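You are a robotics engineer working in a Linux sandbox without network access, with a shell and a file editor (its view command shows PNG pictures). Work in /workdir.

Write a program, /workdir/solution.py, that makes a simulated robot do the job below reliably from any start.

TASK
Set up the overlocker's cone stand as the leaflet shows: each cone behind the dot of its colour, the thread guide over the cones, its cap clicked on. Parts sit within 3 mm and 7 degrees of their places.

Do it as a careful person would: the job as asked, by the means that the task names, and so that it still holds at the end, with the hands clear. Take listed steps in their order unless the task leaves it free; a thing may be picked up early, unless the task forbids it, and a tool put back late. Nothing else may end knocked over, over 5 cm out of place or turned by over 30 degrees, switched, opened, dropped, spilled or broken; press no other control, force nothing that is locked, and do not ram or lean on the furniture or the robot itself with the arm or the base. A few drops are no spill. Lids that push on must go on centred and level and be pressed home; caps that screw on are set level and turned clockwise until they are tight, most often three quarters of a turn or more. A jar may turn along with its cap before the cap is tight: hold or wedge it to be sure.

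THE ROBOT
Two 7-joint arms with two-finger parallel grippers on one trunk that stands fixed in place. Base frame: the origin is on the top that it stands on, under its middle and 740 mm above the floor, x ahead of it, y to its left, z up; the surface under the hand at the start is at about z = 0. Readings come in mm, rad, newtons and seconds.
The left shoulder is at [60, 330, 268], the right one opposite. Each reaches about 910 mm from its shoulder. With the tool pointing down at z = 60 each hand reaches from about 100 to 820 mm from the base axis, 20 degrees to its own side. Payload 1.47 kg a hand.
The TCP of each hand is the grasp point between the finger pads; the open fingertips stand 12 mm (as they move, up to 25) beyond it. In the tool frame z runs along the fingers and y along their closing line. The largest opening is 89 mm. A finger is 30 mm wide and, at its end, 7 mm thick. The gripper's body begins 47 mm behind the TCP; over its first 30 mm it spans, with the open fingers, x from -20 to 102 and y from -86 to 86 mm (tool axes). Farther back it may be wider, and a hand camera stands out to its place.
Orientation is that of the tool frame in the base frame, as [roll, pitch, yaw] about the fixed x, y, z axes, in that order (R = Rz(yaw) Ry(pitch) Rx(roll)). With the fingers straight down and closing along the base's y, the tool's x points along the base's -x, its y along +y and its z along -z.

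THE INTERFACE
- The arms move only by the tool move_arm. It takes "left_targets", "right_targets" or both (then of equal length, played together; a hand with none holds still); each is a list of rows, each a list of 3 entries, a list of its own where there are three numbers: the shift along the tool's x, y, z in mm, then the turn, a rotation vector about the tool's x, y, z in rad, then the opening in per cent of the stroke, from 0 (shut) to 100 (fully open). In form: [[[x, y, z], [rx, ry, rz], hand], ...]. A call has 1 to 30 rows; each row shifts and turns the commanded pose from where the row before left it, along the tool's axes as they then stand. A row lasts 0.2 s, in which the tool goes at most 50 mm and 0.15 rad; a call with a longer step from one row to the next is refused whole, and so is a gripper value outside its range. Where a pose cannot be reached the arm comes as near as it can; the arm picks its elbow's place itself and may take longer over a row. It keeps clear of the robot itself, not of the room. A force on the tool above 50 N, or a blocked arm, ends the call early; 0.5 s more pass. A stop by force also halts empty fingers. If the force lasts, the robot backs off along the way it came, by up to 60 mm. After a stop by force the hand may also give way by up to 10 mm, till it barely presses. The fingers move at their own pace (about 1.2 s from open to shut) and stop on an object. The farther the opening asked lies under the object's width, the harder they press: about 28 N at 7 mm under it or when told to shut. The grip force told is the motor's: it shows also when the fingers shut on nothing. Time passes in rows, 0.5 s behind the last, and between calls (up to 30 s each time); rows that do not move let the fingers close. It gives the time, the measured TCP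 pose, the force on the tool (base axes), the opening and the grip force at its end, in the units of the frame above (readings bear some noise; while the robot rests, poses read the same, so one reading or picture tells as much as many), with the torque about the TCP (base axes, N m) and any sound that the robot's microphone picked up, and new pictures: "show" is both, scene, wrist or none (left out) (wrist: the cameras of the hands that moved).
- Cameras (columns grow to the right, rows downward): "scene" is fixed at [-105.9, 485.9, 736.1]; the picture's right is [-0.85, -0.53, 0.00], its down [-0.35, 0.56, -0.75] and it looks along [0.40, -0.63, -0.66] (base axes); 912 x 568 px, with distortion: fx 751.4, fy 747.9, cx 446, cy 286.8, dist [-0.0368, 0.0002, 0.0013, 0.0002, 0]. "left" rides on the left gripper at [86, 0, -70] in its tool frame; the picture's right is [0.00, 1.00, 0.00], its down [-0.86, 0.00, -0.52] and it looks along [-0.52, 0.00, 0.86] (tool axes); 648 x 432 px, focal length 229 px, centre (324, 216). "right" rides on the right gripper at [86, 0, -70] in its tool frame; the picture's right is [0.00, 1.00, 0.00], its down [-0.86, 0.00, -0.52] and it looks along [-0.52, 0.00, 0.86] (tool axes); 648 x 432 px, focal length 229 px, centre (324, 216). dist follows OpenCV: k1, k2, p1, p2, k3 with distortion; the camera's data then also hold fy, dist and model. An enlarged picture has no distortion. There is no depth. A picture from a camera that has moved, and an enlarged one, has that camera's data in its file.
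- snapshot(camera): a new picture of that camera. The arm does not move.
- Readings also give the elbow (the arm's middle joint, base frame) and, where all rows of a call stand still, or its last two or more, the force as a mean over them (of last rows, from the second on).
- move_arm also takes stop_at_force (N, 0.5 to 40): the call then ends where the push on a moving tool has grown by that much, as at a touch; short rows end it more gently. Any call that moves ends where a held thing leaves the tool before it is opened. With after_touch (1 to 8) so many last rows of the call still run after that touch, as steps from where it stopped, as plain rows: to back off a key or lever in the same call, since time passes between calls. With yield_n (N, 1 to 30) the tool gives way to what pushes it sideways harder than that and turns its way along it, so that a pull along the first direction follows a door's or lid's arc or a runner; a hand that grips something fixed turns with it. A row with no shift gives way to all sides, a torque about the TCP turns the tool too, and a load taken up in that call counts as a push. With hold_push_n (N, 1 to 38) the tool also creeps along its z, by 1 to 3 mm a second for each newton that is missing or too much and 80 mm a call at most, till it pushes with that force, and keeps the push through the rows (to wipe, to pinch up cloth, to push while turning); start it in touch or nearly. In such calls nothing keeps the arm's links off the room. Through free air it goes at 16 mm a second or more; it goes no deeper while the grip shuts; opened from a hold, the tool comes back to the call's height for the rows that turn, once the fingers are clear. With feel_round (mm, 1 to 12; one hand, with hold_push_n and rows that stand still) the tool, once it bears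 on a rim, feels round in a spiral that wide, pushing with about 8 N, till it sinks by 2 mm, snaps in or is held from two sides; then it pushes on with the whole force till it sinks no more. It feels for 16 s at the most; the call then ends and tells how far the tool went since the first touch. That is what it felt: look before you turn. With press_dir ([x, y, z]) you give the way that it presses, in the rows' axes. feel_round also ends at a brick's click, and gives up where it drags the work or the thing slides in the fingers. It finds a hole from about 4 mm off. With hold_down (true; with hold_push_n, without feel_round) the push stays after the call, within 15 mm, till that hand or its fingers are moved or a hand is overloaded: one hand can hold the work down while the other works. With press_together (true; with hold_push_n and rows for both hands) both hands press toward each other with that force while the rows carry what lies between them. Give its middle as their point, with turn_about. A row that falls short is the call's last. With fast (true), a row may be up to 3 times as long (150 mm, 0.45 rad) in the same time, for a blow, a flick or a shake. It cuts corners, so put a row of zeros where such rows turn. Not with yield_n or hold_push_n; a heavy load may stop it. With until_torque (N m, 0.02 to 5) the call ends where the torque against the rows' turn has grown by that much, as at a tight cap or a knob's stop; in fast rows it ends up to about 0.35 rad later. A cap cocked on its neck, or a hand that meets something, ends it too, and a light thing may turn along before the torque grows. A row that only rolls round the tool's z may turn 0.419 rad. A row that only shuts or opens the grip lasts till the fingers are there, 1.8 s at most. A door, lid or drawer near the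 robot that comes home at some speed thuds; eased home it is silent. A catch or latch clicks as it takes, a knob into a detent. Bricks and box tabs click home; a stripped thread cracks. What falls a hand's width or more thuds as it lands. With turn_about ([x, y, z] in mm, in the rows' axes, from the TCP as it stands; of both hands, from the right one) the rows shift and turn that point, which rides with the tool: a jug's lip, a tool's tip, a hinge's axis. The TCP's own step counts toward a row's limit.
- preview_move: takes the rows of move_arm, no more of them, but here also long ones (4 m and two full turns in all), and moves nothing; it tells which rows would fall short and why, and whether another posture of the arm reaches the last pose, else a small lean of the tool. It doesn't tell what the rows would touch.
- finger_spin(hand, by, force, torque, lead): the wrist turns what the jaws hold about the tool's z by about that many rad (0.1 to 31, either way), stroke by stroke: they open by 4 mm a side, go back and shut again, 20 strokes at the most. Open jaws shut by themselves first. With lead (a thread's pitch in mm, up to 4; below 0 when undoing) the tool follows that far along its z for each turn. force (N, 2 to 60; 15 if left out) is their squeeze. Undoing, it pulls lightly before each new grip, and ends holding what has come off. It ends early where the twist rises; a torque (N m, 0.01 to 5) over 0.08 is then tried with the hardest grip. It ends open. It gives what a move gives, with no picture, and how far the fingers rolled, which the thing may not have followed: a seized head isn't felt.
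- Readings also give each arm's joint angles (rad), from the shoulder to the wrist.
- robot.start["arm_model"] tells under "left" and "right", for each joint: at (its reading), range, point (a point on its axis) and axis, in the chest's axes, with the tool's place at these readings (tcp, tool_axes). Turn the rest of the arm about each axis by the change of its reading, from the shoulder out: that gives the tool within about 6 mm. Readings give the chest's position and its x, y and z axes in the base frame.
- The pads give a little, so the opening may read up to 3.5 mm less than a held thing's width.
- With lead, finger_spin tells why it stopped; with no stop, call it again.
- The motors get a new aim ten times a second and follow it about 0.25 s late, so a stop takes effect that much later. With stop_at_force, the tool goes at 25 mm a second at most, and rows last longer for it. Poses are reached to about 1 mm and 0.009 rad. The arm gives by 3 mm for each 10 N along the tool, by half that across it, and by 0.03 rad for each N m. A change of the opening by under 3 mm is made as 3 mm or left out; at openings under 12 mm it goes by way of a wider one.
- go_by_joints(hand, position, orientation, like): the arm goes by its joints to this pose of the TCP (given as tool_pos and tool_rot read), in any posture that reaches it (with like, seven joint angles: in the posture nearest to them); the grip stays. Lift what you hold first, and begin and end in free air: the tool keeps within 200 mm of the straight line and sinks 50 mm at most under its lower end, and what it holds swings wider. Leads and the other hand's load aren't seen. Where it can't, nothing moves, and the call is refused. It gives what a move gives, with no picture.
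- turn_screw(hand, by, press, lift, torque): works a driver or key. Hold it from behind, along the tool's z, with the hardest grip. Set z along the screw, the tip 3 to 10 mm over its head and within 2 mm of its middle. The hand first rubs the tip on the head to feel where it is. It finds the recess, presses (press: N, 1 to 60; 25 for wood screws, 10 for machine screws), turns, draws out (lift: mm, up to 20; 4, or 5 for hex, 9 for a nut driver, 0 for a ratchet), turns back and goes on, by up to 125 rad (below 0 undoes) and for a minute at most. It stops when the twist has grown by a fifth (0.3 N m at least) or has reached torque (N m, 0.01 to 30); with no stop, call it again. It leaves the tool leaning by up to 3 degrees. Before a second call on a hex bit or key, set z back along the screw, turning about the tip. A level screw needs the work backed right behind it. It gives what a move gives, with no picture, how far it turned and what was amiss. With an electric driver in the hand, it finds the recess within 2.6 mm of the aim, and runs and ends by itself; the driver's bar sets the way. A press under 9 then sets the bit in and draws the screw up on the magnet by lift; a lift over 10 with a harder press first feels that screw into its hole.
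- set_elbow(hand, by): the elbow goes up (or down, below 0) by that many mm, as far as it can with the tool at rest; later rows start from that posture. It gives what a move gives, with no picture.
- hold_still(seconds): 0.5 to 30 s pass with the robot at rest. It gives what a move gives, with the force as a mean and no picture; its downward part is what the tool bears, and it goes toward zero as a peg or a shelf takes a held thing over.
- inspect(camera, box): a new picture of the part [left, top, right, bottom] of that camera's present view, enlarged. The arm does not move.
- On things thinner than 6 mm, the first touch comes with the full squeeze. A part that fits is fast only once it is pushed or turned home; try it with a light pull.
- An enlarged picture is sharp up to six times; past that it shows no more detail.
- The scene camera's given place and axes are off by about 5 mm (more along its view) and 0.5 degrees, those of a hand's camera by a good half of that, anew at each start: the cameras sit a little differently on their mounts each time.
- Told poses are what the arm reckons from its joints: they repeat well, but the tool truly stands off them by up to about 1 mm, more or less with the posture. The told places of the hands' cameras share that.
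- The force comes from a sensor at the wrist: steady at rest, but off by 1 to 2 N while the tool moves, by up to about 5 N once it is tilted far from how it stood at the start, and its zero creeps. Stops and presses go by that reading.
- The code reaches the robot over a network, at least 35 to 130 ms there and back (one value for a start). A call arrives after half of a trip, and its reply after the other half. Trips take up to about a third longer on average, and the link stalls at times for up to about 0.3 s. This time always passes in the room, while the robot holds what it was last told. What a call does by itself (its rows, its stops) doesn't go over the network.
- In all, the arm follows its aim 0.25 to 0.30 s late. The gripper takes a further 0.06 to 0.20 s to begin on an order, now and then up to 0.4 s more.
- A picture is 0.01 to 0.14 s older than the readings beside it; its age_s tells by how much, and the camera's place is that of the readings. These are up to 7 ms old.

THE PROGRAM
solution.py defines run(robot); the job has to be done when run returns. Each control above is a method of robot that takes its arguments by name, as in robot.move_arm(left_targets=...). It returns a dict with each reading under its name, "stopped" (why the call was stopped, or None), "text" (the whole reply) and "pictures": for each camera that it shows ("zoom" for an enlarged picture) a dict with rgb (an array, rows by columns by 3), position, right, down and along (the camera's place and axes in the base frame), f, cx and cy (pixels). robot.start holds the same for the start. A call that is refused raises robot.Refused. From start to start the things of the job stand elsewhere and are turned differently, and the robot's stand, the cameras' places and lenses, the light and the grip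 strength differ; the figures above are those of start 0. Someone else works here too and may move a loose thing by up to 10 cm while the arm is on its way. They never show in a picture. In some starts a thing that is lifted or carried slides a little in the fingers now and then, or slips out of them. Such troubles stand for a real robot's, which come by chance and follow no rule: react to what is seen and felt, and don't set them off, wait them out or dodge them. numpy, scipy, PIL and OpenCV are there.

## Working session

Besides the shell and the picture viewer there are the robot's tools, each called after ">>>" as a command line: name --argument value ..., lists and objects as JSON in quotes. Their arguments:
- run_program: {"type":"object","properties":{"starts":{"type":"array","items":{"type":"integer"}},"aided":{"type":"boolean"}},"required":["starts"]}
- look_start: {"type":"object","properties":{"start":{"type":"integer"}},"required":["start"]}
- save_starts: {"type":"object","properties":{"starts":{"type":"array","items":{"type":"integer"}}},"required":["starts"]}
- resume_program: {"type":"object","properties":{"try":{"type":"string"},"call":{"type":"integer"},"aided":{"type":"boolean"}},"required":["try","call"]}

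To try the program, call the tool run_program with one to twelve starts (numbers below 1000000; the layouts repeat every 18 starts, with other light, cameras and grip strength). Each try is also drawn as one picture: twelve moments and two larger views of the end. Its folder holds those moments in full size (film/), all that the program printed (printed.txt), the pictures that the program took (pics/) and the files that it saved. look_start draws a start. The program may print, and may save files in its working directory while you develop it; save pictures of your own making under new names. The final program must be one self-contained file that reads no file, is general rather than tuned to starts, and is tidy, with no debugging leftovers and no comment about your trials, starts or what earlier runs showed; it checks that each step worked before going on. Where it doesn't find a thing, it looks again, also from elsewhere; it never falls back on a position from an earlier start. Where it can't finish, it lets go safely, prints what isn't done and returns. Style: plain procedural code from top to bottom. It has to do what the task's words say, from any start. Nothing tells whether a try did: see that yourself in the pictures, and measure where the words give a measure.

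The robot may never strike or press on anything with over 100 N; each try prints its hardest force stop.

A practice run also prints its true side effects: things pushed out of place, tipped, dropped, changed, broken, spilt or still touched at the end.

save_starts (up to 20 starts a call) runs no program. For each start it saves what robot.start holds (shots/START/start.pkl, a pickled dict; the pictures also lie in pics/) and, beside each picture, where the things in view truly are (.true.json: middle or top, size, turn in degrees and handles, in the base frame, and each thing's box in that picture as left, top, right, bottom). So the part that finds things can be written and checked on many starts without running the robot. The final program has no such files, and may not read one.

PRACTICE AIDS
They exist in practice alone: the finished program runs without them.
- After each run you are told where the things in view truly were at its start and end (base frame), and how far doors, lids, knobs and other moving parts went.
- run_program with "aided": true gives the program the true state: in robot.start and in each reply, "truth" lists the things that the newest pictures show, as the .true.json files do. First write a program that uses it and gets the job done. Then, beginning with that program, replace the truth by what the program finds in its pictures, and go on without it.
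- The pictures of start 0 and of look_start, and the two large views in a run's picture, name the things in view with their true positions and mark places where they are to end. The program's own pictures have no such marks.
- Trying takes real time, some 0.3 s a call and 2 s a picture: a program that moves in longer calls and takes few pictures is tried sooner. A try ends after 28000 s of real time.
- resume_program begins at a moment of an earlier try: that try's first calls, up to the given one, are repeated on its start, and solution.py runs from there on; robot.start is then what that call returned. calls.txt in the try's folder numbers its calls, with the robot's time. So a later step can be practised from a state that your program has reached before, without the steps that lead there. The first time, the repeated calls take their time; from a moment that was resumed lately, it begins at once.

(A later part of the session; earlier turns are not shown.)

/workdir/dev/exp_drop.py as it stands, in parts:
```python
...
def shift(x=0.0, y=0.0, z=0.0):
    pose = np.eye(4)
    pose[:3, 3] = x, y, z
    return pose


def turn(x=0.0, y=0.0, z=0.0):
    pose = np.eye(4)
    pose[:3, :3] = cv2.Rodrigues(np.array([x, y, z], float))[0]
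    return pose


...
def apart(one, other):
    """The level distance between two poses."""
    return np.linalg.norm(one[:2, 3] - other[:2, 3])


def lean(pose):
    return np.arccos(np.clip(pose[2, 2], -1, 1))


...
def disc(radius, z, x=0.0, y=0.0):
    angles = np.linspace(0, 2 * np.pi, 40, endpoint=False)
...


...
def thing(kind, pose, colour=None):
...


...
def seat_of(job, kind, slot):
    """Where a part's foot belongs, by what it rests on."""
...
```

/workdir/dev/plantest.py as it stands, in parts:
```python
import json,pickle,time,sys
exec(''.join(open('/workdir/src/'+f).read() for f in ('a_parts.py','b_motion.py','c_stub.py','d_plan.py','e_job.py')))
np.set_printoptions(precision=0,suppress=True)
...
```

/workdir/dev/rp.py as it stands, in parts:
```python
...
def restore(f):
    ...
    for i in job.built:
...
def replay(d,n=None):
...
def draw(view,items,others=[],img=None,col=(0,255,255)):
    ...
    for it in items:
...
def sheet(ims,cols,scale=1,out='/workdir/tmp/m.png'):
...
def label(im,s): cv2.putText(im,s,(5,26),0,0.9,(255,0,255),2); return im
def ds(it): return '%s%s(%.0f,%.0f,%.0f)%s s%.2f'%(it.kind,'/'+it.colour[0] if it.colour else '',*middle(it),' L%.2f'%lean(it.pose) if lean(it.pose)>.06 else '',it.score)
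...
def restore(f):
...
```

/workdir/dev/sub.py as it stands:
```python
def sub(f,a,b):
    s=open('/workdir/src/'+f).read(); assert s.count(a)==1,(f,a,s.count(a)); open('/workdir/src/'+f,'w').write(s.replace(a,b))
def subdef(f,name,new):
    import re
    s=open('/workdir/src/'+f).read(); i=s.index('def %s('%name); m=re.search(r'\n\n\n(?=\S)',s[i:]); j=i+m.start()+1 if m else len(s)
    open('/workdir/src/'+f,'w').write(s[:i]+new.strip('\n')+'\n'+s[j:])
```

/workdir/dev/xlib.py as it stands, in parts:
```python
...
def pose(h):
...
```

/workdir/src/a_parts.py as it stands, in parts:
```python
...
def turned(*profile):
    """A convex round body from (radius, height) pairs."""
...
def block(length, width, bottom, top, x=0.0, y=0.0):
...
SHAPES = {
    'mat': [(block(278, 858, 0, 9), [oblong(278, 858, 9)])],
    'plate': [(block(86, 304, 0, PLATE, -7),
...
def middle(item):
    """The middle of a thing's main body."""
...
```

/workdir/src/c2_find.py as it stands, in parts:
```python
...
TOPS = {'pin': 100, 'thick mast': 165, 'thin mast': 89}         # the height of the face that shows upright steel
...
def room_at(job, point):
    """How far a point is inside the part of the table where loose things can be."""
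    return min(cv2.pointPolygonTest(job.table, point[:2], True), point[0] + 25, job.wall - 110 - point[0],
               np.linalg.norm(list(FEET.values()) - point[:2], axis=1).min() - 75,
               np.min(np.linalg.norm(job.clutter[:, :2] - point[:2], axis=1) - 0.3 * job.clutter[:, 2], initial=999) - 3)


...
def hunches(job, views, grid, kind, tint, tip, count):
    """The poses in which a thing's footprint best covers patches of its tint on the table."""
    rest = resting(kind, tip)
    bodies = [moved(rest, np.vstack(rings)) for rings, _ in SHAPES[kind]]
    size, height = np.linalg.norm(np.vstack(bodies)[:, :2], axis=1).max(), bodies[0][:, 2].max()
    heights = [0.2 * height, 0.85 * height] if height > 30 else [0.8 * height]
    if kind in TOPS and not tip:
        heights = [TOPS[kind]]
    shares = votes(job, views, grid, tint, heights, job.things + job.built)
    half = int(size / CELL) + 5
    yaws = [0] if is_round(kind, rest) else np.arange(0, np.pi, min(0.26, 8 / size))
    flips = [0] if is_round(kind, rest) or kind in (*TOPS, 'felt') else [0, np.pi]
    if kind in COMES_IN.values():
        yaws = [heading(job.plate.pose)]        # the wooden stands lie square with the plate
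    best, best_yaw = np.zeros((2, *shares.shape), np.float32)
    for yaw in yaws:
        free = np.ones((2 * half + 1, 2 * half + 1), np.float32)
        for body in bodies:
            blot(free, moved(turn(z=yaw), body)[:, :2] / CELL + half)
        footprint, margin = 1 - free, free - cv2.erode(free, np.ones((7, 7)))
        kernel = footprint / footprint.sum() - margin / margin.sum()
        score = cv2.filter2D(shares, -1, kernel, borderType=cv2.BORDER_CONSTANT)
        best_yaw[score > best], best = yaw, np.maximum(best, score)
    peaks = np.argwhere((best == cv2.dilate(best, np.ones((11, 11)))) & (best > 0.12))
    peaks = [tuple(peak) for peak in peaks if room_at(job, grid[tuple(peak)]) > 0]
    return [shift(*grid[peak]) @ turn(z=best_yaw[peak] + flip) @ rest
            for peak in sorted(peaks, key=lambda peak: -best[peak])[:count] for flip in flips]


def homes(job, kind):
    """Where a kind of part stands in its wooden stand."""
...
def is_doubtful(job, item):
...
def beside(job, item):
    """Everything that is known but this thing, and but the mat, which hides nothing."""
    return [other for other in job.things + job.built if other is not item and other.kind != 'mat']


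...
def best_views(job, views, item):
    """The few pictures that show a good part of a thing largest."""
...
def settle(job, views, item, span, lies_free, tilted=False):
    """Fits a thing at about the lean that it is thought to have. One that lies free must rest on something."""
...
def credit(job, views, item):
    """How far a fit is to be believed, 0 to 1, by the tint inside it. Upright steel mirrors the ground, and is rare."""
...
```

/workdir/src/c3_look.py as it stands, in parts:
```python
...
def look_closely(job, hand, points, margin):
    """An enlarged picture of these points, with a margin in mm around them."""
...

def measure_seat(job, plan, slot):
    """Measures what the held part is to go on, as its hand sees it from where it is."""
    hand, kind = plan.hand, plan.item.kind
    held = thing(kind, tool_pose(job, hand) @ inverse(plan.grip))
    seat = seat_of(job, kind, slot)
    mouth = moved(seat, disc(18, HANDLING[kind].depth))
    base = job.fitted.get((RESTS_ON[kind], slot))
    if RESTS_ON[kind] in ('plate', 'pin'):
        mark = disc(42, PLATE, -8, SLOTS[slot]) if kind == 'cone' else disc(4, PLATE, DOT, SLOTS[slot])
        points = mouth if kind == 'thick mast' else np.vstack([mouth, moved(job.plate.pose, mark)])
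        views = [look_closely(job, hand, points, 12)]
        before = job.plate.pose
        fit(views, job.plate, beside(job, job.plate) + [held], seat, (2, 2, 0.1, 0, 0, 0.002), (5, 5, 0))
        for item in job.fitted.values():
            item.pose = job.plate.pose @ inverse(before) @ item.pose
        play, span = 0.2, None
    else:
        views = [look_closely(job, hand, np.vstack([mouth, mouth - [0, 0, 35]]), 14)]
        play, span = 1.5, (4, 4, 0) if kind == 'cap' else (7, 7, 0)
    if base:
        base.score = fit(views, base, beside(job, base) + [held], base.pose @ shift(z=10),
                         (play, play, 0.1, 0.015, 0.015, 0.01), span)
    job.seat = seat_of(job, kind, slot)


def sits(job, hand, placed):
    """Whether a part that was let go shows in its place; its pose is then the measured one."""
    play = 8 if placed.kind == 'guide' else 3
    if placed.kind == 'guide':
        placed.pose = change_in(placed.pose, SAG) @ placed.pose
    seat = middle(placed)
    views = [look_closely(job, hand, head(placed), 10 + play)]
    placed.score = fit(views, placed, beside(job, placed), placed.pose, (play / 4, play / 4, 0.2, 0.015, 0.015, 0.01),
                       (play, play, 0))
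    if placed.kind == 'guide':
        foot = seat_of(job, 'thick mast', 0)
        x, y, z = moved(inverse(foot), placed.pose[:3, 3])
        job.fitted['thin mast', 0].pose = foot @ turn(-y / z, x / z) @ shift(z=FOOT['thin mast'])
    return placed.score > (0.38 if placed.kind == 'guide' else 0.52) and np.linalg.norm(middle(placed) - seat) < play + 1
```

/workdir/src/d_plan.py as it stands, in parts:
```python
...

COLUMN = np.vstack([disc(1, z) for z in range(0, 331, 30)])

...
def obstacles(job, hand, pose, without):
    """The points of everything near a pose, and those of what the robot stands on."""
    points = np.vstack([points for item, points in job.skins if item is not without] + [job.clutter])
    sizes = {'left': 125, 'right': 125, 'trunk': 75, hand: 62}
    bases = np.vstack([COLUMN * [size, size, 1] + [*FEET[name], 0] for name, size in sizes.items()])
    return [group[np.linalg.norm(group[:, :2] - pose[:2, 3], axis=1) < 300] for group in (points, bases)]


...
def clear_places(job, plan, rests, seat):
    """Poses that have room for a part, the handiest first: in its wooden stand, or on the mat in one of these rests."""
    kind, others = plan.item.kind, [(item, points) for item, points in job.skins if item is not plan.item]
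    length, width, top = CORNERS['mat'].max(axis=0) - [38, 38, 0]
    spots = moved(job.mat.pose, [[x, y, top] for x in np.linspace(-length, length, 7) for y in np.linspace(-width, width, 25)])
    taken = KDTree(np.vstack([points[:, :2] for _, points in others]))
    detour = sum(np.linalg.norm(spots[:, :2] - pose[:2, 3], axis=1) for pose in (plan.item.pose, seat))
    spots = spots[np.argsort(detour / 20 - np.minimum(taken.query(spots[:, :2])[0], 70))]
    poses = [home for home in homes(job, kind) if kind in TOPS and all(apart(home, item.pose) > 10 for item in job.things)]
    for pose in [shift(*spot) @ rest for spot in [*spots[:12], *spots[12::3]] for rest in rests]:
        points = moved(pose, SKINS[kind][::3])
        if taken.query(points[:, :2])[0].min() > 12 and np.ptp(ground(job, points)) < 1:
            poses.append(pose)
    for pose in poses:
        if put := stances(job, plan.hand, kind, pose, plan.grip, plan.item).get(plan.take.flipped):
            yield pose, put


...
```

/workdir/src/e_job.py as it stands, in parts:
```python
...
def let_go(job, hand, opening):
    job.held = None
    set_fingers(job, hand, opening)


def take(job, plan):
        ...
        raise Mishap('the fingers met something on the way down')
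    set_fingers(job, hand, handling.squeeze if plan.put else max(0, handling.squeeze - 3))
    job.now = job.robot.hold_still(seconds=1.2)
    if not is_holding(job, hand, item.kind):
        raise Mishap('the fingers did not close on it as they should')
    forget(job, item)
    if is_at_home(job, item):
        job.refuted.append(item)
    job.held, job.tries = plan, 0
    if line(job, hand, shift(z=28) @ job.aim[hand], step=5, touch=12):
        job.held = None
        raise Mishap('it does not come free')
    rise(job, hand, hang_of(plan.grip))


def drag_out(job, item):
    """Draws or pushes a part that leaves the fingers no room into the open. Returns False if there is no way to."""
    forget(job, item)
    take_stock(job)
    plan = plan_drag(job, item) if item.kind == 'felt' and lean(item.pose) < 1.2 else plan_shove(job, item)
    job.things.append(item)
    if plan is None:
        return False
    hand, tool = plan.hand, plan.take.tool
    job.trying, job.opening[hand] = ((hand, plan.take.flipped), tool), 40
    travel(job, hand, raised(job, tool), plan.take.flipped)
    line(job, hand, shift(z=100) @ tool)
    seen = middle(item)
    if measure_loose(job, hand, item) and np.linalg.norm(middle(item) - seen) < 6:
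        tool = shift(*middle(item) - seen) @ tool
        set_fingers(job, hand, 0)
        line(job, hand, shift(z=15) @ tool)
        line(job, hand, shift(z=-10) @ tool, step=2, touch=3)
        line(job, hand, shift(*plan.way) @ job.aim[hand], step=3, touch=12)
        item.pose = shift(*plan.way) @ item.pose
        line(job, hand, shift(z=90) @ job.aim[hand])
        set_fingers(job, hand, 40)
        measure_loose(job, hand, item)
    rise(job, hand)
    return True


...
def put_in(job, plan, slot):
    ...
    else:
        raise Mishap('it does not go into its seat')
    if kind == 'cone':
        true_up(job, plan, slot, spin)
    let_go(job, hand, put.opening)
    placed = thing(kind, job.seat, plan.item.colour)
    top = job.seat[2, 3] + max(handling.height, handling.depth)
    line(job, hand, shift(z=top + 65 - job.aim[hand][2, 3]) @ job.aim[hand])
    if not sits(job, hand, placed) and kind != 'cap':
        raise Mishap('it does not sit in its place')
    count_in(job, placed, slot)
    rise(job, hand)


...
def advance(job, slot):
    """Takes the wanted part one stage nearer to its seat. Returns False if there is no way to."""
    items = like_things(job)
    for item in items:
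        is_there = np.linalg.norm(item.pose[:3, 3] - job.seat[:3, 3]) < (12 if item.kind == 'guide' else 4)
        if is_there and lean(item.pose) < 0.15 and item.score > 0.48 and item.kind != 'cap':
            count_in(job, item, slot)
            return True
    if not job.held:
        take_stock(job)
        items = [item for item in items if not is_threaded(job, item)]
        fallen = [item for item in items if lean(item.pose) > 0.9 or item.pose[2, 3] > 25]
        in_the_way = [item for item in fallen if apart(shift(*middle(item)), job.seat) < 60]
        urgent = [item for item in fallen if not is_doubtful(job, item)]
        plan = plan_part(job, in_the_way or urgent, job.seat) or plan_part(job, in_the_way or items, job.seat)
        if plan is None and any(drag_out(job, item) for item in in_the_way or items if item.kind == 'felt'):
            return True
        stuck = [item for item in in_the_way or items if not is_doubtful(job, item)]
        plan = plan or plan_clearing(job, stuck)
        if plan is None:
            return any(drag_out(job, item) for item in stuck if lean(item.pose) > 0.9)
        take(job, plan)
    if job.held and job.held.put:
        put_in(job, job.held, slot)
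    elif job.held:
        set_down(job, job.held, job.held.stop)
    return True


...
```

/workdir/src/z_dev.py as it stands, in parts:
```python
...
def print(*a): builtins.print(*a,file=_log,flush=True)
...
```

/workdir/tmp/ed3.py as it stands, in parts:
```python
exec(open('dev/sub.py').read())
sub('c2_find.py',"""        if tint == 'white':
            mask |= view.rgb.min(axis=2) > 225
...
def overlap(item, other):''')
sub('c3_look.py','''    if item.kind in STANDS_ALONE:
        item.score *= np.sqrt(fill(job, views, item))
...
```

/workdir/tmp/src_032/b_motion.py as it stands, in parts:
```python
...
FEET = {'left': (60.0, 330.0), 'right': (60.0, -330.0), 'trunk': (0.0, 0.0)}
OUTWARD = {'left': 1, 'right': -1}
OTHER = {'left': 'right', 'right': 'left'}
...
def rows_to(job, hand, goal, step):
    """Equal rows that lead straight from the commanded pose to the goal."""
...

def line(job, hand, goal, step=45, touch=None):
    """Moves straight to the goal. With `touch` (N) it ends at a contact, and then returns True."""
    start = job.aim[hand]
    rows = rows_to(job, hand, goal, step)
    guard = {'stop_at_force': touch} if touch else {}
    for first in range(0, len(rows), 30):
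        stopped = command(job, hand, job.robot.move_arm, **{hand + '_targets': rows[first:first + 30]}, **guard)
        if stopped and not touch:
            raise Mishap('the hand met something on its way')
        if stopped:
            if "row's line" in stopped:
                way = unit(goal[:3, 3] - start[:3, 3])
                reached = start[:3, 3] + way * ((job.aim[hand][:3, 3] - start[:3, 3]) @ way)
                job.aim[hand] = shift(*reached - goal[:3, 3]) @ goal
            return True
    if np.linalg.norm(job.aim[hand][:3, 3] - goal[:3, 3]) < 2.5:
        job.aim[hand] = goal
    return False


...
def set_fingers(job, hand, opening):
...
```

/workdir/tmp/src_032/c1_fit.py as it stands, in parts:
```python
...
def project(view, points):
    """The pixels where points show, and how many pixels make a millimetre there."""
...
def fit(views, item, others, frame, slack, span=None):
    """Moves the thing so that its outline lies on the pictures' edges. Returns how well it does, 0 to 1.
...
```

```bash
cd /workdir && export OMP_NUM_THREADS=1 OPENBLAS_NUM_THREADS=1 && python3 - <<'E'
exec(open('dev/sub.py').read())
sub('b_motion.py','''def line(job, hand, goal, step=45, touch=None):
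    """Moves straight to the goal. With `touch` (N) it ends at a contact, and then returns True."""
    start = job.aim[hand]
    rows = rows_to(job, hand, goal, step)
''','''def line(job, hand, goal, step=None, touch=None):
    """Moves straight to the goal, briskly only upward. With `touch` (N) it ends at a contact, and then returns True."""
    start = job.aim[hand]
    rows = rows_to(job, hand, goal, step or (45 if goal[2, 3] > start[2, 3] + 10 else 20))
''')
sub('c3_look.py','''def measure_seat(job, plan, slot):''','''def fit_pin(job, views, pin, slot, others):
    """Fits a pin in the plate, where it can lean any way within the play of its hole."""
    pivot = seat_of(job, 'pin', slot) @ shift(z=10)
    trials = [thing('pin', pivot @ turn(*tilt) @ shift(z=-10)) for tilt in [(0, 0, 0), *disc(0.04, 0)[::5]]]
    for trial in trials:
        trial.score = fit(views, trial, others, pivot, (0.4, 0.4, 0.1, 0.02, 0.02, 0))
    best = max(trials, key=lambda trial: trial.score - 0.3 * lean(trial.pose))
    pin.pose, pin.score = best.pose, best.score


def measure_seat(job, plan, slot):''')
sub('c3_look.py','''        play, span = 0.2, None
    else:
        views = [look_closely(job, hand, np.vstack([mouth, mouth - [0, 0, 35]]), 14)]
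        play, span = 1.5, (4, 4, 0) if kind == 'cap' else (7, 7, 0)
    if base:
        base.score = fit(views, base, beside(job, base) + [held], base.pose @ shift(z=10),
                         (play, play, 0.1, 0.015, 0.015, 0.01), span)
''','''        if base:
            fit_pin(job, views, base, slot, beside(job, base) + [held])
    else:
        views = [look_closely(job, hand, np.vstack([mouth, mouth - [0, 0, 35]]), 14)]
        base.score = fit(views, base, beside(job, base) + [held], base.pose @ shift(z=10),
                         (1.5, 1.5, 0.1, 0.015, 0.015, 0.01), (4, 4, 0) if kind == 'cap' else (7, 7, 0))
''')
sub('c3_look.py','def sits(job, hand, placed):','def sits(job, hand, placed, slot):')
sub('c3_look.py','''    placed.score = fit(views, placed, beside(job, placed), placed.pose, (play / 4, play / 4, 0.2, 0.015, 0.015, 0.01),
                       (play, play, 0))
''','''    if placed.kind == 'pin':
        fit_pin(job, views, placed, slot, beside(job, placed))
    else:
        placed.score = fit(views, placed, beside(job, placed), placed.pose, (play / 4, play / 4, 0.2, 0.015, 0.015, 0.01),
                           (play, play, 0))
''')
sub('e_job.py','sits(job, hand, placed)','sits(job, hand, placed, slot)')
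sub('e_job.py',"""        fallen = [item for item in items if lean(item.pose) > 0.9 or item.pose[2, 3] > 25]
        in_the_way = [item for item in fallen if apart(shift(*middle(item)), job.seat) < 60]
        urgent = [item for item in fallen if not is_doubtful(job, item)]
""","""        in_the_way = [item for item in items if apart(shift(*middle(item)), job.seat) < 60]
        urgent = [item for item in items if (lean(item.pose) > 0.9 or item.pose[2, 3] > 25) and not is_doubtful(job, item)]
""")
sub('e_job.py',"np.linalg.norm(middle(item) - seen) < 6:","np.linalg.norm(middle(item) - seen) < 16:")
sub('e_job.py',"""    job.held = None
    set_fingers(job, hand, opening)""","""    job.held, job.tries = None, 0
    set_fingers(job, hand, opening)""")
sub('e_job.py',"    job.held, job.tries = plan, 0\n","    job.held = plan\n")
sub('d_plan.py',"""    poses = [home for home in homes(job, kind) if kind in TOPS and all(apart(home, item.pose) > 10 for item in job.things)]
""","""    poses = [home for home in homes(job, kind)
             if kind in TOPS and job.tries < 5 and all(apart(home, item.pose) > 10 for item in job.things)]
""")
E
cat > tmp/t_sp.py <<'E'
"""regression of pin fits in sits and measure_seat"""
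exec(open('/workdir/dev/rp.py').read())
import re
for d in sys.argv[1:]:
    out=[]
    for f in sorted(glob.glob(f'/workdir/runs/{d}/v*_sits.pkl')+glob.glob(f'/workdir/runs/{d}/v*_measure_seat.pkl')):
        name,job,a=restore(f); k=job.wanted[0]; n=f.split('/')[-1][1:4]
        if name=='sits' and k=='pin':
            slot=int(np.argmin([apart(seat_of(job,'pin',s),job.seat) for s in range(4)])); r=sits(job,*a[:2],slot); out.append('S%s %.2f/%.1f%s'%(n,a[1].score,np.degrees(lean(a[1].pose)),'' if r else ' FALSE'))
        elif name=='measure_seat' and k in('felt','holder'):
            b=job.fitted['pin',a[1]]; measure_seat(job,*a); out.append('%s%.2f/%.1f'%(k[0],b.score,np.degrees(lean(b.pose))))
    print(d,' '.join(out),flush=True)
E
python3 tmp/t_sp.py 033_start151 033_start155 033_start156 032_start143 032_start148 > tmp/o1.txt & python3 tmp/t_sp.py 031_start141 033_start150 033_start152 033_start153 030_start108 > tmp/o2.txt; wait; cat tmp/o1.txt tmp/o2.txt
```

```text
033_start151 S006 0.69/0.1 S011 0.65/0.5 S016 0.63/2.7 S072 0.72/0.2 f0.68/0.2 f0.61/0.1 f0.71/0.2 h0.73/0.2 h0.70/0.0 h0.66/0.0
033_start155 S006 0.68/0.2 S011 0.68/3.1 S025 0.43/1.4 FALSE S035 0.69/0.1 f0.77/0.3 f0.59/0.2 h0.75/0.3 h0.67/0.2
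033_start156 S006 0.71/0.1 S011 0.72/0.2 S016 0.71/0.5 S021 0.67/2.3 f0.71/0.7 f0.59/0.3 f0.68/0.4 f0.71/0.1 h0.72/2.6 h0.70/0.3 h0.21/3.6 h0.25/2.6 h0.28/3.1 h0.24/1.5 h0.25/0.7
032_start143 S006 0.70/0.7 S011 0.71/0.2 S016 0.69/1.5 S021 0.67/0.3 f0.72/0.4 f0.70/0.0 f0.63/0.2 f0.69/0.5 h0.64/0.4 h0.61/0.6 h0.64/2.1 h0.62/2.0 h0.64/2.0 h0.64/1.8 h0.60/1.7 h0.62/0.9 h0.60/2.1 h0.64/0.6 h0.66/0.1 h0.66/0.7 h0.59/0.6 h0.58/0.2 h0.60/0.0 h0.59/0.1
032_start148 S006 0.69/0.2 S011 0.71/0.0 S016 0.71/0.2 S021 0.71/1.7 f0.71/0.1 f0.61/0.1 f0.70/0.3 f0.71/0.1
031_start141 S009 0.63/0.2 S024 0.27/5.0 FALSE S030 0.53/0.1 S035 0.70/0.1 S040 0.76/0.5 f0.61/0.1 f0.71/0.3 f0.69/0.4
033_start150 S006 0.66/1.3 S011 0.66/0.4 S016 0.68/0.3 S021 0.71/0.1 f0.67/0.3 f0.70/0.1 f0.59/0.1 f0.74/0.2 h0.70/0.4 h0.67/0.3 h0.68/0.3 h0.71/0.2
033_start152 S006 0.71/0.1 S011 0.69/0.1 S016 0.72/0.2 S021 0.72/0.4 f0.72/0.2 f0.61/0.1 f0.69/0.2 f0.71/0.1 h0.74/0.2 h0.70/0.3 h0.70/0.1 h0.67/0.1
033_start153 S006 0.68/0.6 S011 0.60/0.5 S016 0.66/0.1 S021 0.63/1.2 f0.63/1.2 f0.50/0.5 f0.61/0.4 f0.62/0.5 h0.66/0.3 h0.65/0.4 h0.66/0.4
030_start108 S006 0.65/0.3 S011 0.65/0.4 S016 0.71/0.2 S021 0.68/0.3 f0.71/0.1 f0.60/0.6 f0.60/0.4 f0.71/0.2 h0.73/0.0 h0.69/0.3 h0.63/0.3 h0.71/0.1
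```

```bash
cd /workdir && export OMP_NUM_THREADS=1 OPENBLAS_NUM_THREADS=1 && sed -i "s/(0.38 if placed.kind == 'guide' else 0.52)/(0.38 if placed.kind == 'guide' else 0.48)/" src/c3_look.py && grep -h 'get_bearings' runs/033_*/log.txt | grep -o '+felt([^)]*) L[0-9.]* s[0-9.]*' | tr '\n' ' '; echo; dev/lg.sh 033_start156 '== felt 3' 24 220 | grep -v 'sits\|loose'; python3 - <<'E'
exec(open('/workdir/dev/rp.py').read())
job,a,V,out=replay('033_start156',1)
F=[i for i in job.things if i.kind=='felt']; print([ds(i) for i in F])
t=thing('felt',shift(36,-429,0)); near=best_views(job,V,t); settle(job,near,t,12,True); print(ds(t),credit(job,near,t),len(near))
ims=[]
for v in V:
    p=project(v,np.array([36,-429,5.]))[0]
    if 0<p[0]<648 and 0<p[1]<432:
        im=draw(v,[t],img=draw(v,F),col=(0,0,255)); im=cv2.copyMakeBorder(im,60,60,90,90,0); x,y=p.astype(int); ims.append(im[y:y+120,x:x+180])
sheet(ims,4,.6)
E
```

```text
+felt(478,-371,13) L0.31 s0.54 +felt(179,-424,10) L0.21 s0.66 +felt(176,-621,11) L0.23 s0.64 +felt(319,-634,12) L0.23 s0.44 +felt(337,-640,11) L0.25 s0.63 
== felt 3 real 491 cpu 72
 take felt(349,-542,14) s0.59 right cost 5 put tl 0.02 pitch -0.00 
== felt 2 real 528 cpu 73
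 take felt(265,-493,14) s0.56 right cost 9 put tl 0.00 pitch -0.00 
 v027 look_again [0s] +felt(60,-431,27) L1.57 s0.59
== felt 1 real 571 cpu 73
 take felt(139,-583,5) s0.39 right cost 24 FL put tl 0.01 pitch -0.00 
 v032 look_again [1s] +felt(35,-439,21) L0.76 s0.34
== felt 0 real 616 cpu 75
 DRAG felt(60,-431,27) L1.57 s0.59
 dragged False
 DRAG felt(35,-439,21) L0.76 s0.34
 dragged False
 DRAG felt(60,-431,27) L1.57 s0.59
 dragged False
 v037 survey [8s] +felt(37,-429,5) s0.52 TRUE (36, -429, 5)/0
 take felt(37,-429,5) s0.52 right cost 98 FL stop [ 230.8 -526.6 8.7] L0.0 tl 0.80 pitch 0.80 
['felt(349,-542,14) s0.59', 'felt(265,-493,14) s0.56', 'felt(139,-583,5) s0.39']
felt(39,-424,5) s0.27 0.86437863 4
```

View /workdir/tmp/m.png

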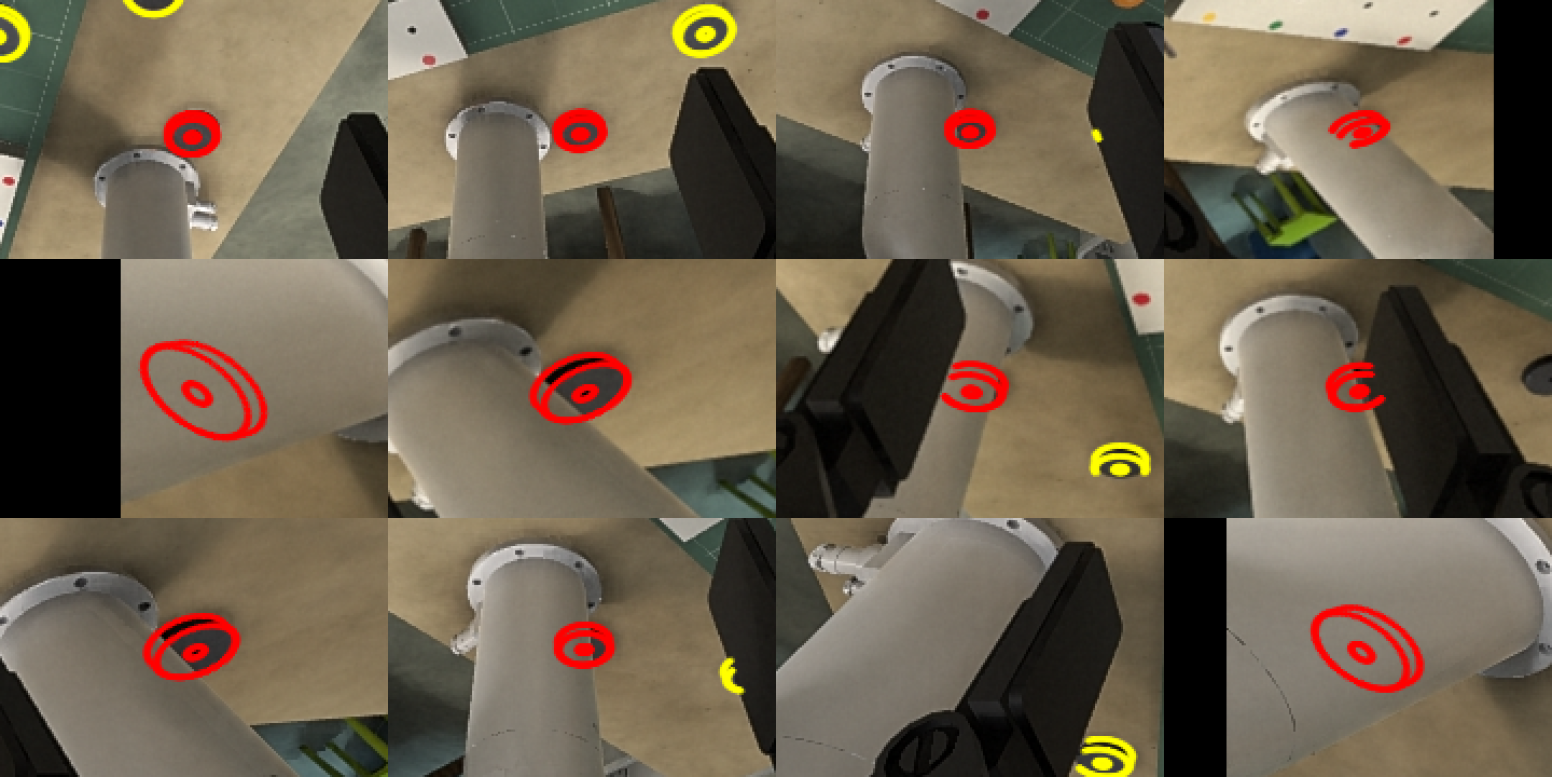

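```bash
cd /workdir && export OMP_NUM_THREADS=1 OPENBLAS_NUM_THREADS=1 && python3 - <<'E'
exec(open('dev/sub.py').read())
sub('a_parts.py',"""    'mat': [(block(""","""    'column': [(turned((46, 0), (46, 300)), [])],
    'mat': [(block(""")
sub('b_motion.py',"""OUTWARD = {""","""COLUMNS = [thing('column', shift(*foot)) for foot in FEET.values()]
OUTWARD = {""")
sub('c2_find.py',"heights, job.things + job.built)","heights, job.things + job.built + COLUMNS)")
sub('c2_find.py',"""for other in job.things + job.built if other is not item and other.kind != 'mat']""","""for other in job.things + job.built + COLUMNS if other is not item and other.kind != 'mat']""")
sub('d_plan.py',"COLUMN = np.vstack","POST = np.vstack")
sub('d_plan.py',"[COLUMN * [size","[POST * [size")
E
sed -i 's/COLUMN\*/POST*/' dev/mock.py; cat dev/t_gb.py; python3 - <<'E'
exec(open('/workdir/dev/rp.py').read())
job,a,V,out=replay('033_start156',1)
F=[i for i in job.things if i.kind=='felt']; print([ds(i) for i in F])
sheet([draw(v,COLUMNS) for v in V[:3]+V[5:8]+V[12:15]],3,.7)
E
```

```text
exec(open('/workdir/dev/rp.py').read())
def one(d):
    t=time.process_time(); job,a,V,out=replay(d,1)
    from collections import Counter
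    c=Counter(i.kind for i in job.things); exp=dict(cone=4,holder=4,felt=4,pin=4,guide=1,cap=1); exp['thick mast']=exp['thin mast']=1
    return '%s %.0fs missing %s weak/odd: %s'%(d,time.process_time()-t,{k:v-c[k] for k,v in exp.items() if v!=c[k]},' '.join(ds(i) for i in job.things if i.score<.4 or lean(i.pose)>.5 or i.kind in TOPS and not is_at_home(job,i)))
if __name__=='__main__':
    from multiprocessing import Pool
    with Pool(3) as p:
        for r in p.map(one,sys.argv[1:],1): print(r)
['felt(37,-427,6) s0.70', 'felt(349,-542,14) s0.59', 'felt(265,-493,14) s0.56', 'felt(139,-583,5) s0.39']
```

View /workdir/tmp/m.png

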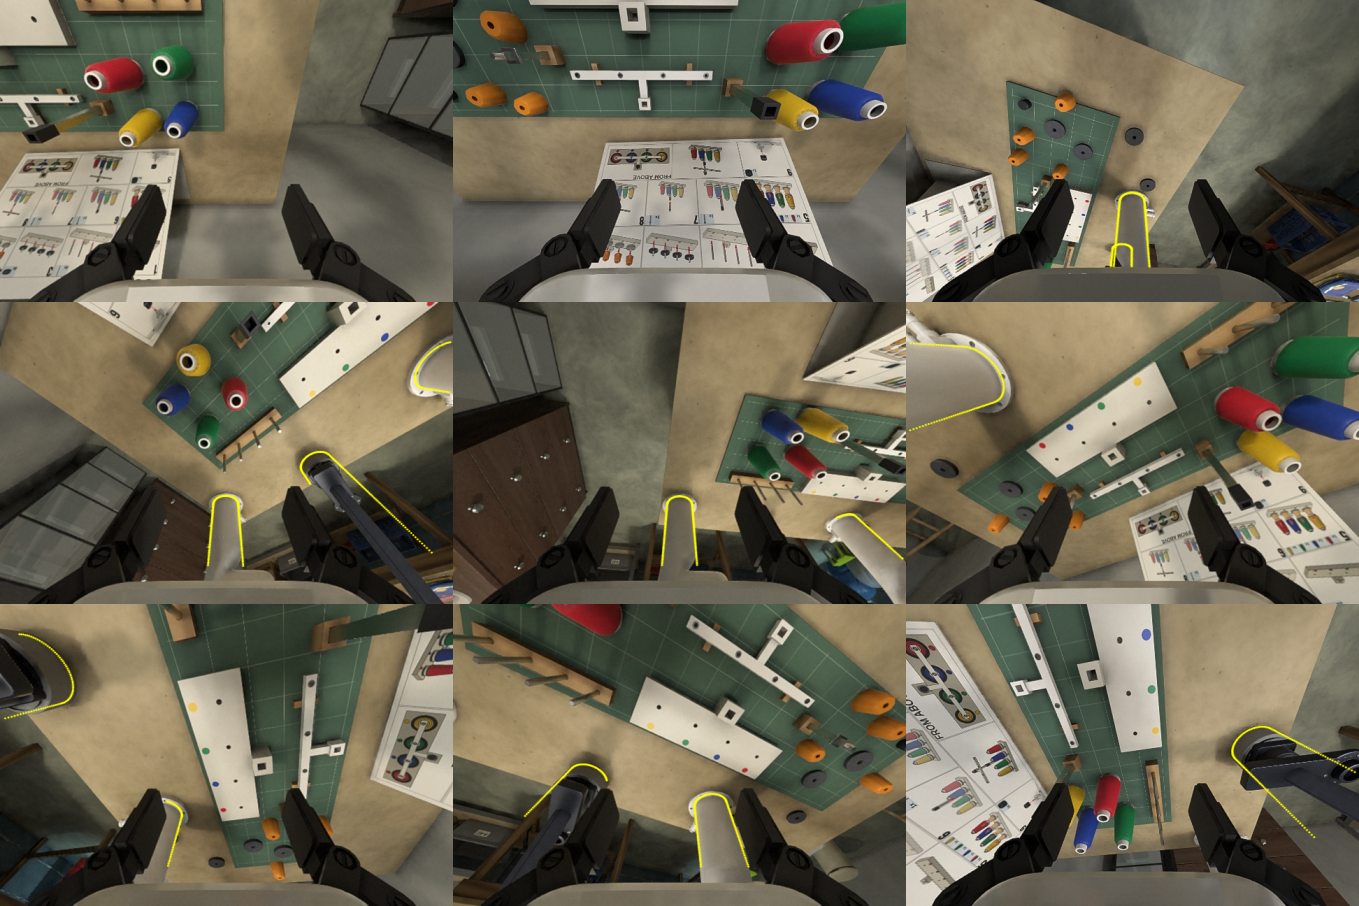

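```bash
cd /workdir && export OMP_NUM_THREADS=1 OPENBLAS_NUM_THREADS=1 && sed -i 's/axis=1).min() - 75,/axis=1).min() - 60,/' src/c2_find.py && python3 - <<'E'
exec(open('/workdir/dev/rp.py').read())
ims=[]
for n,k in ((62,0),(163,0),(165,0),(168,0),(168,3),(168,6)):
    job,a,V,out=replay('033_start152',n); G=[i for i in job.things if i.kind=='guide']
    ims.append(label(draw(V[k],G),str(n)))
sheet(ims,3,.85)
E
```

```text
(no output)
```

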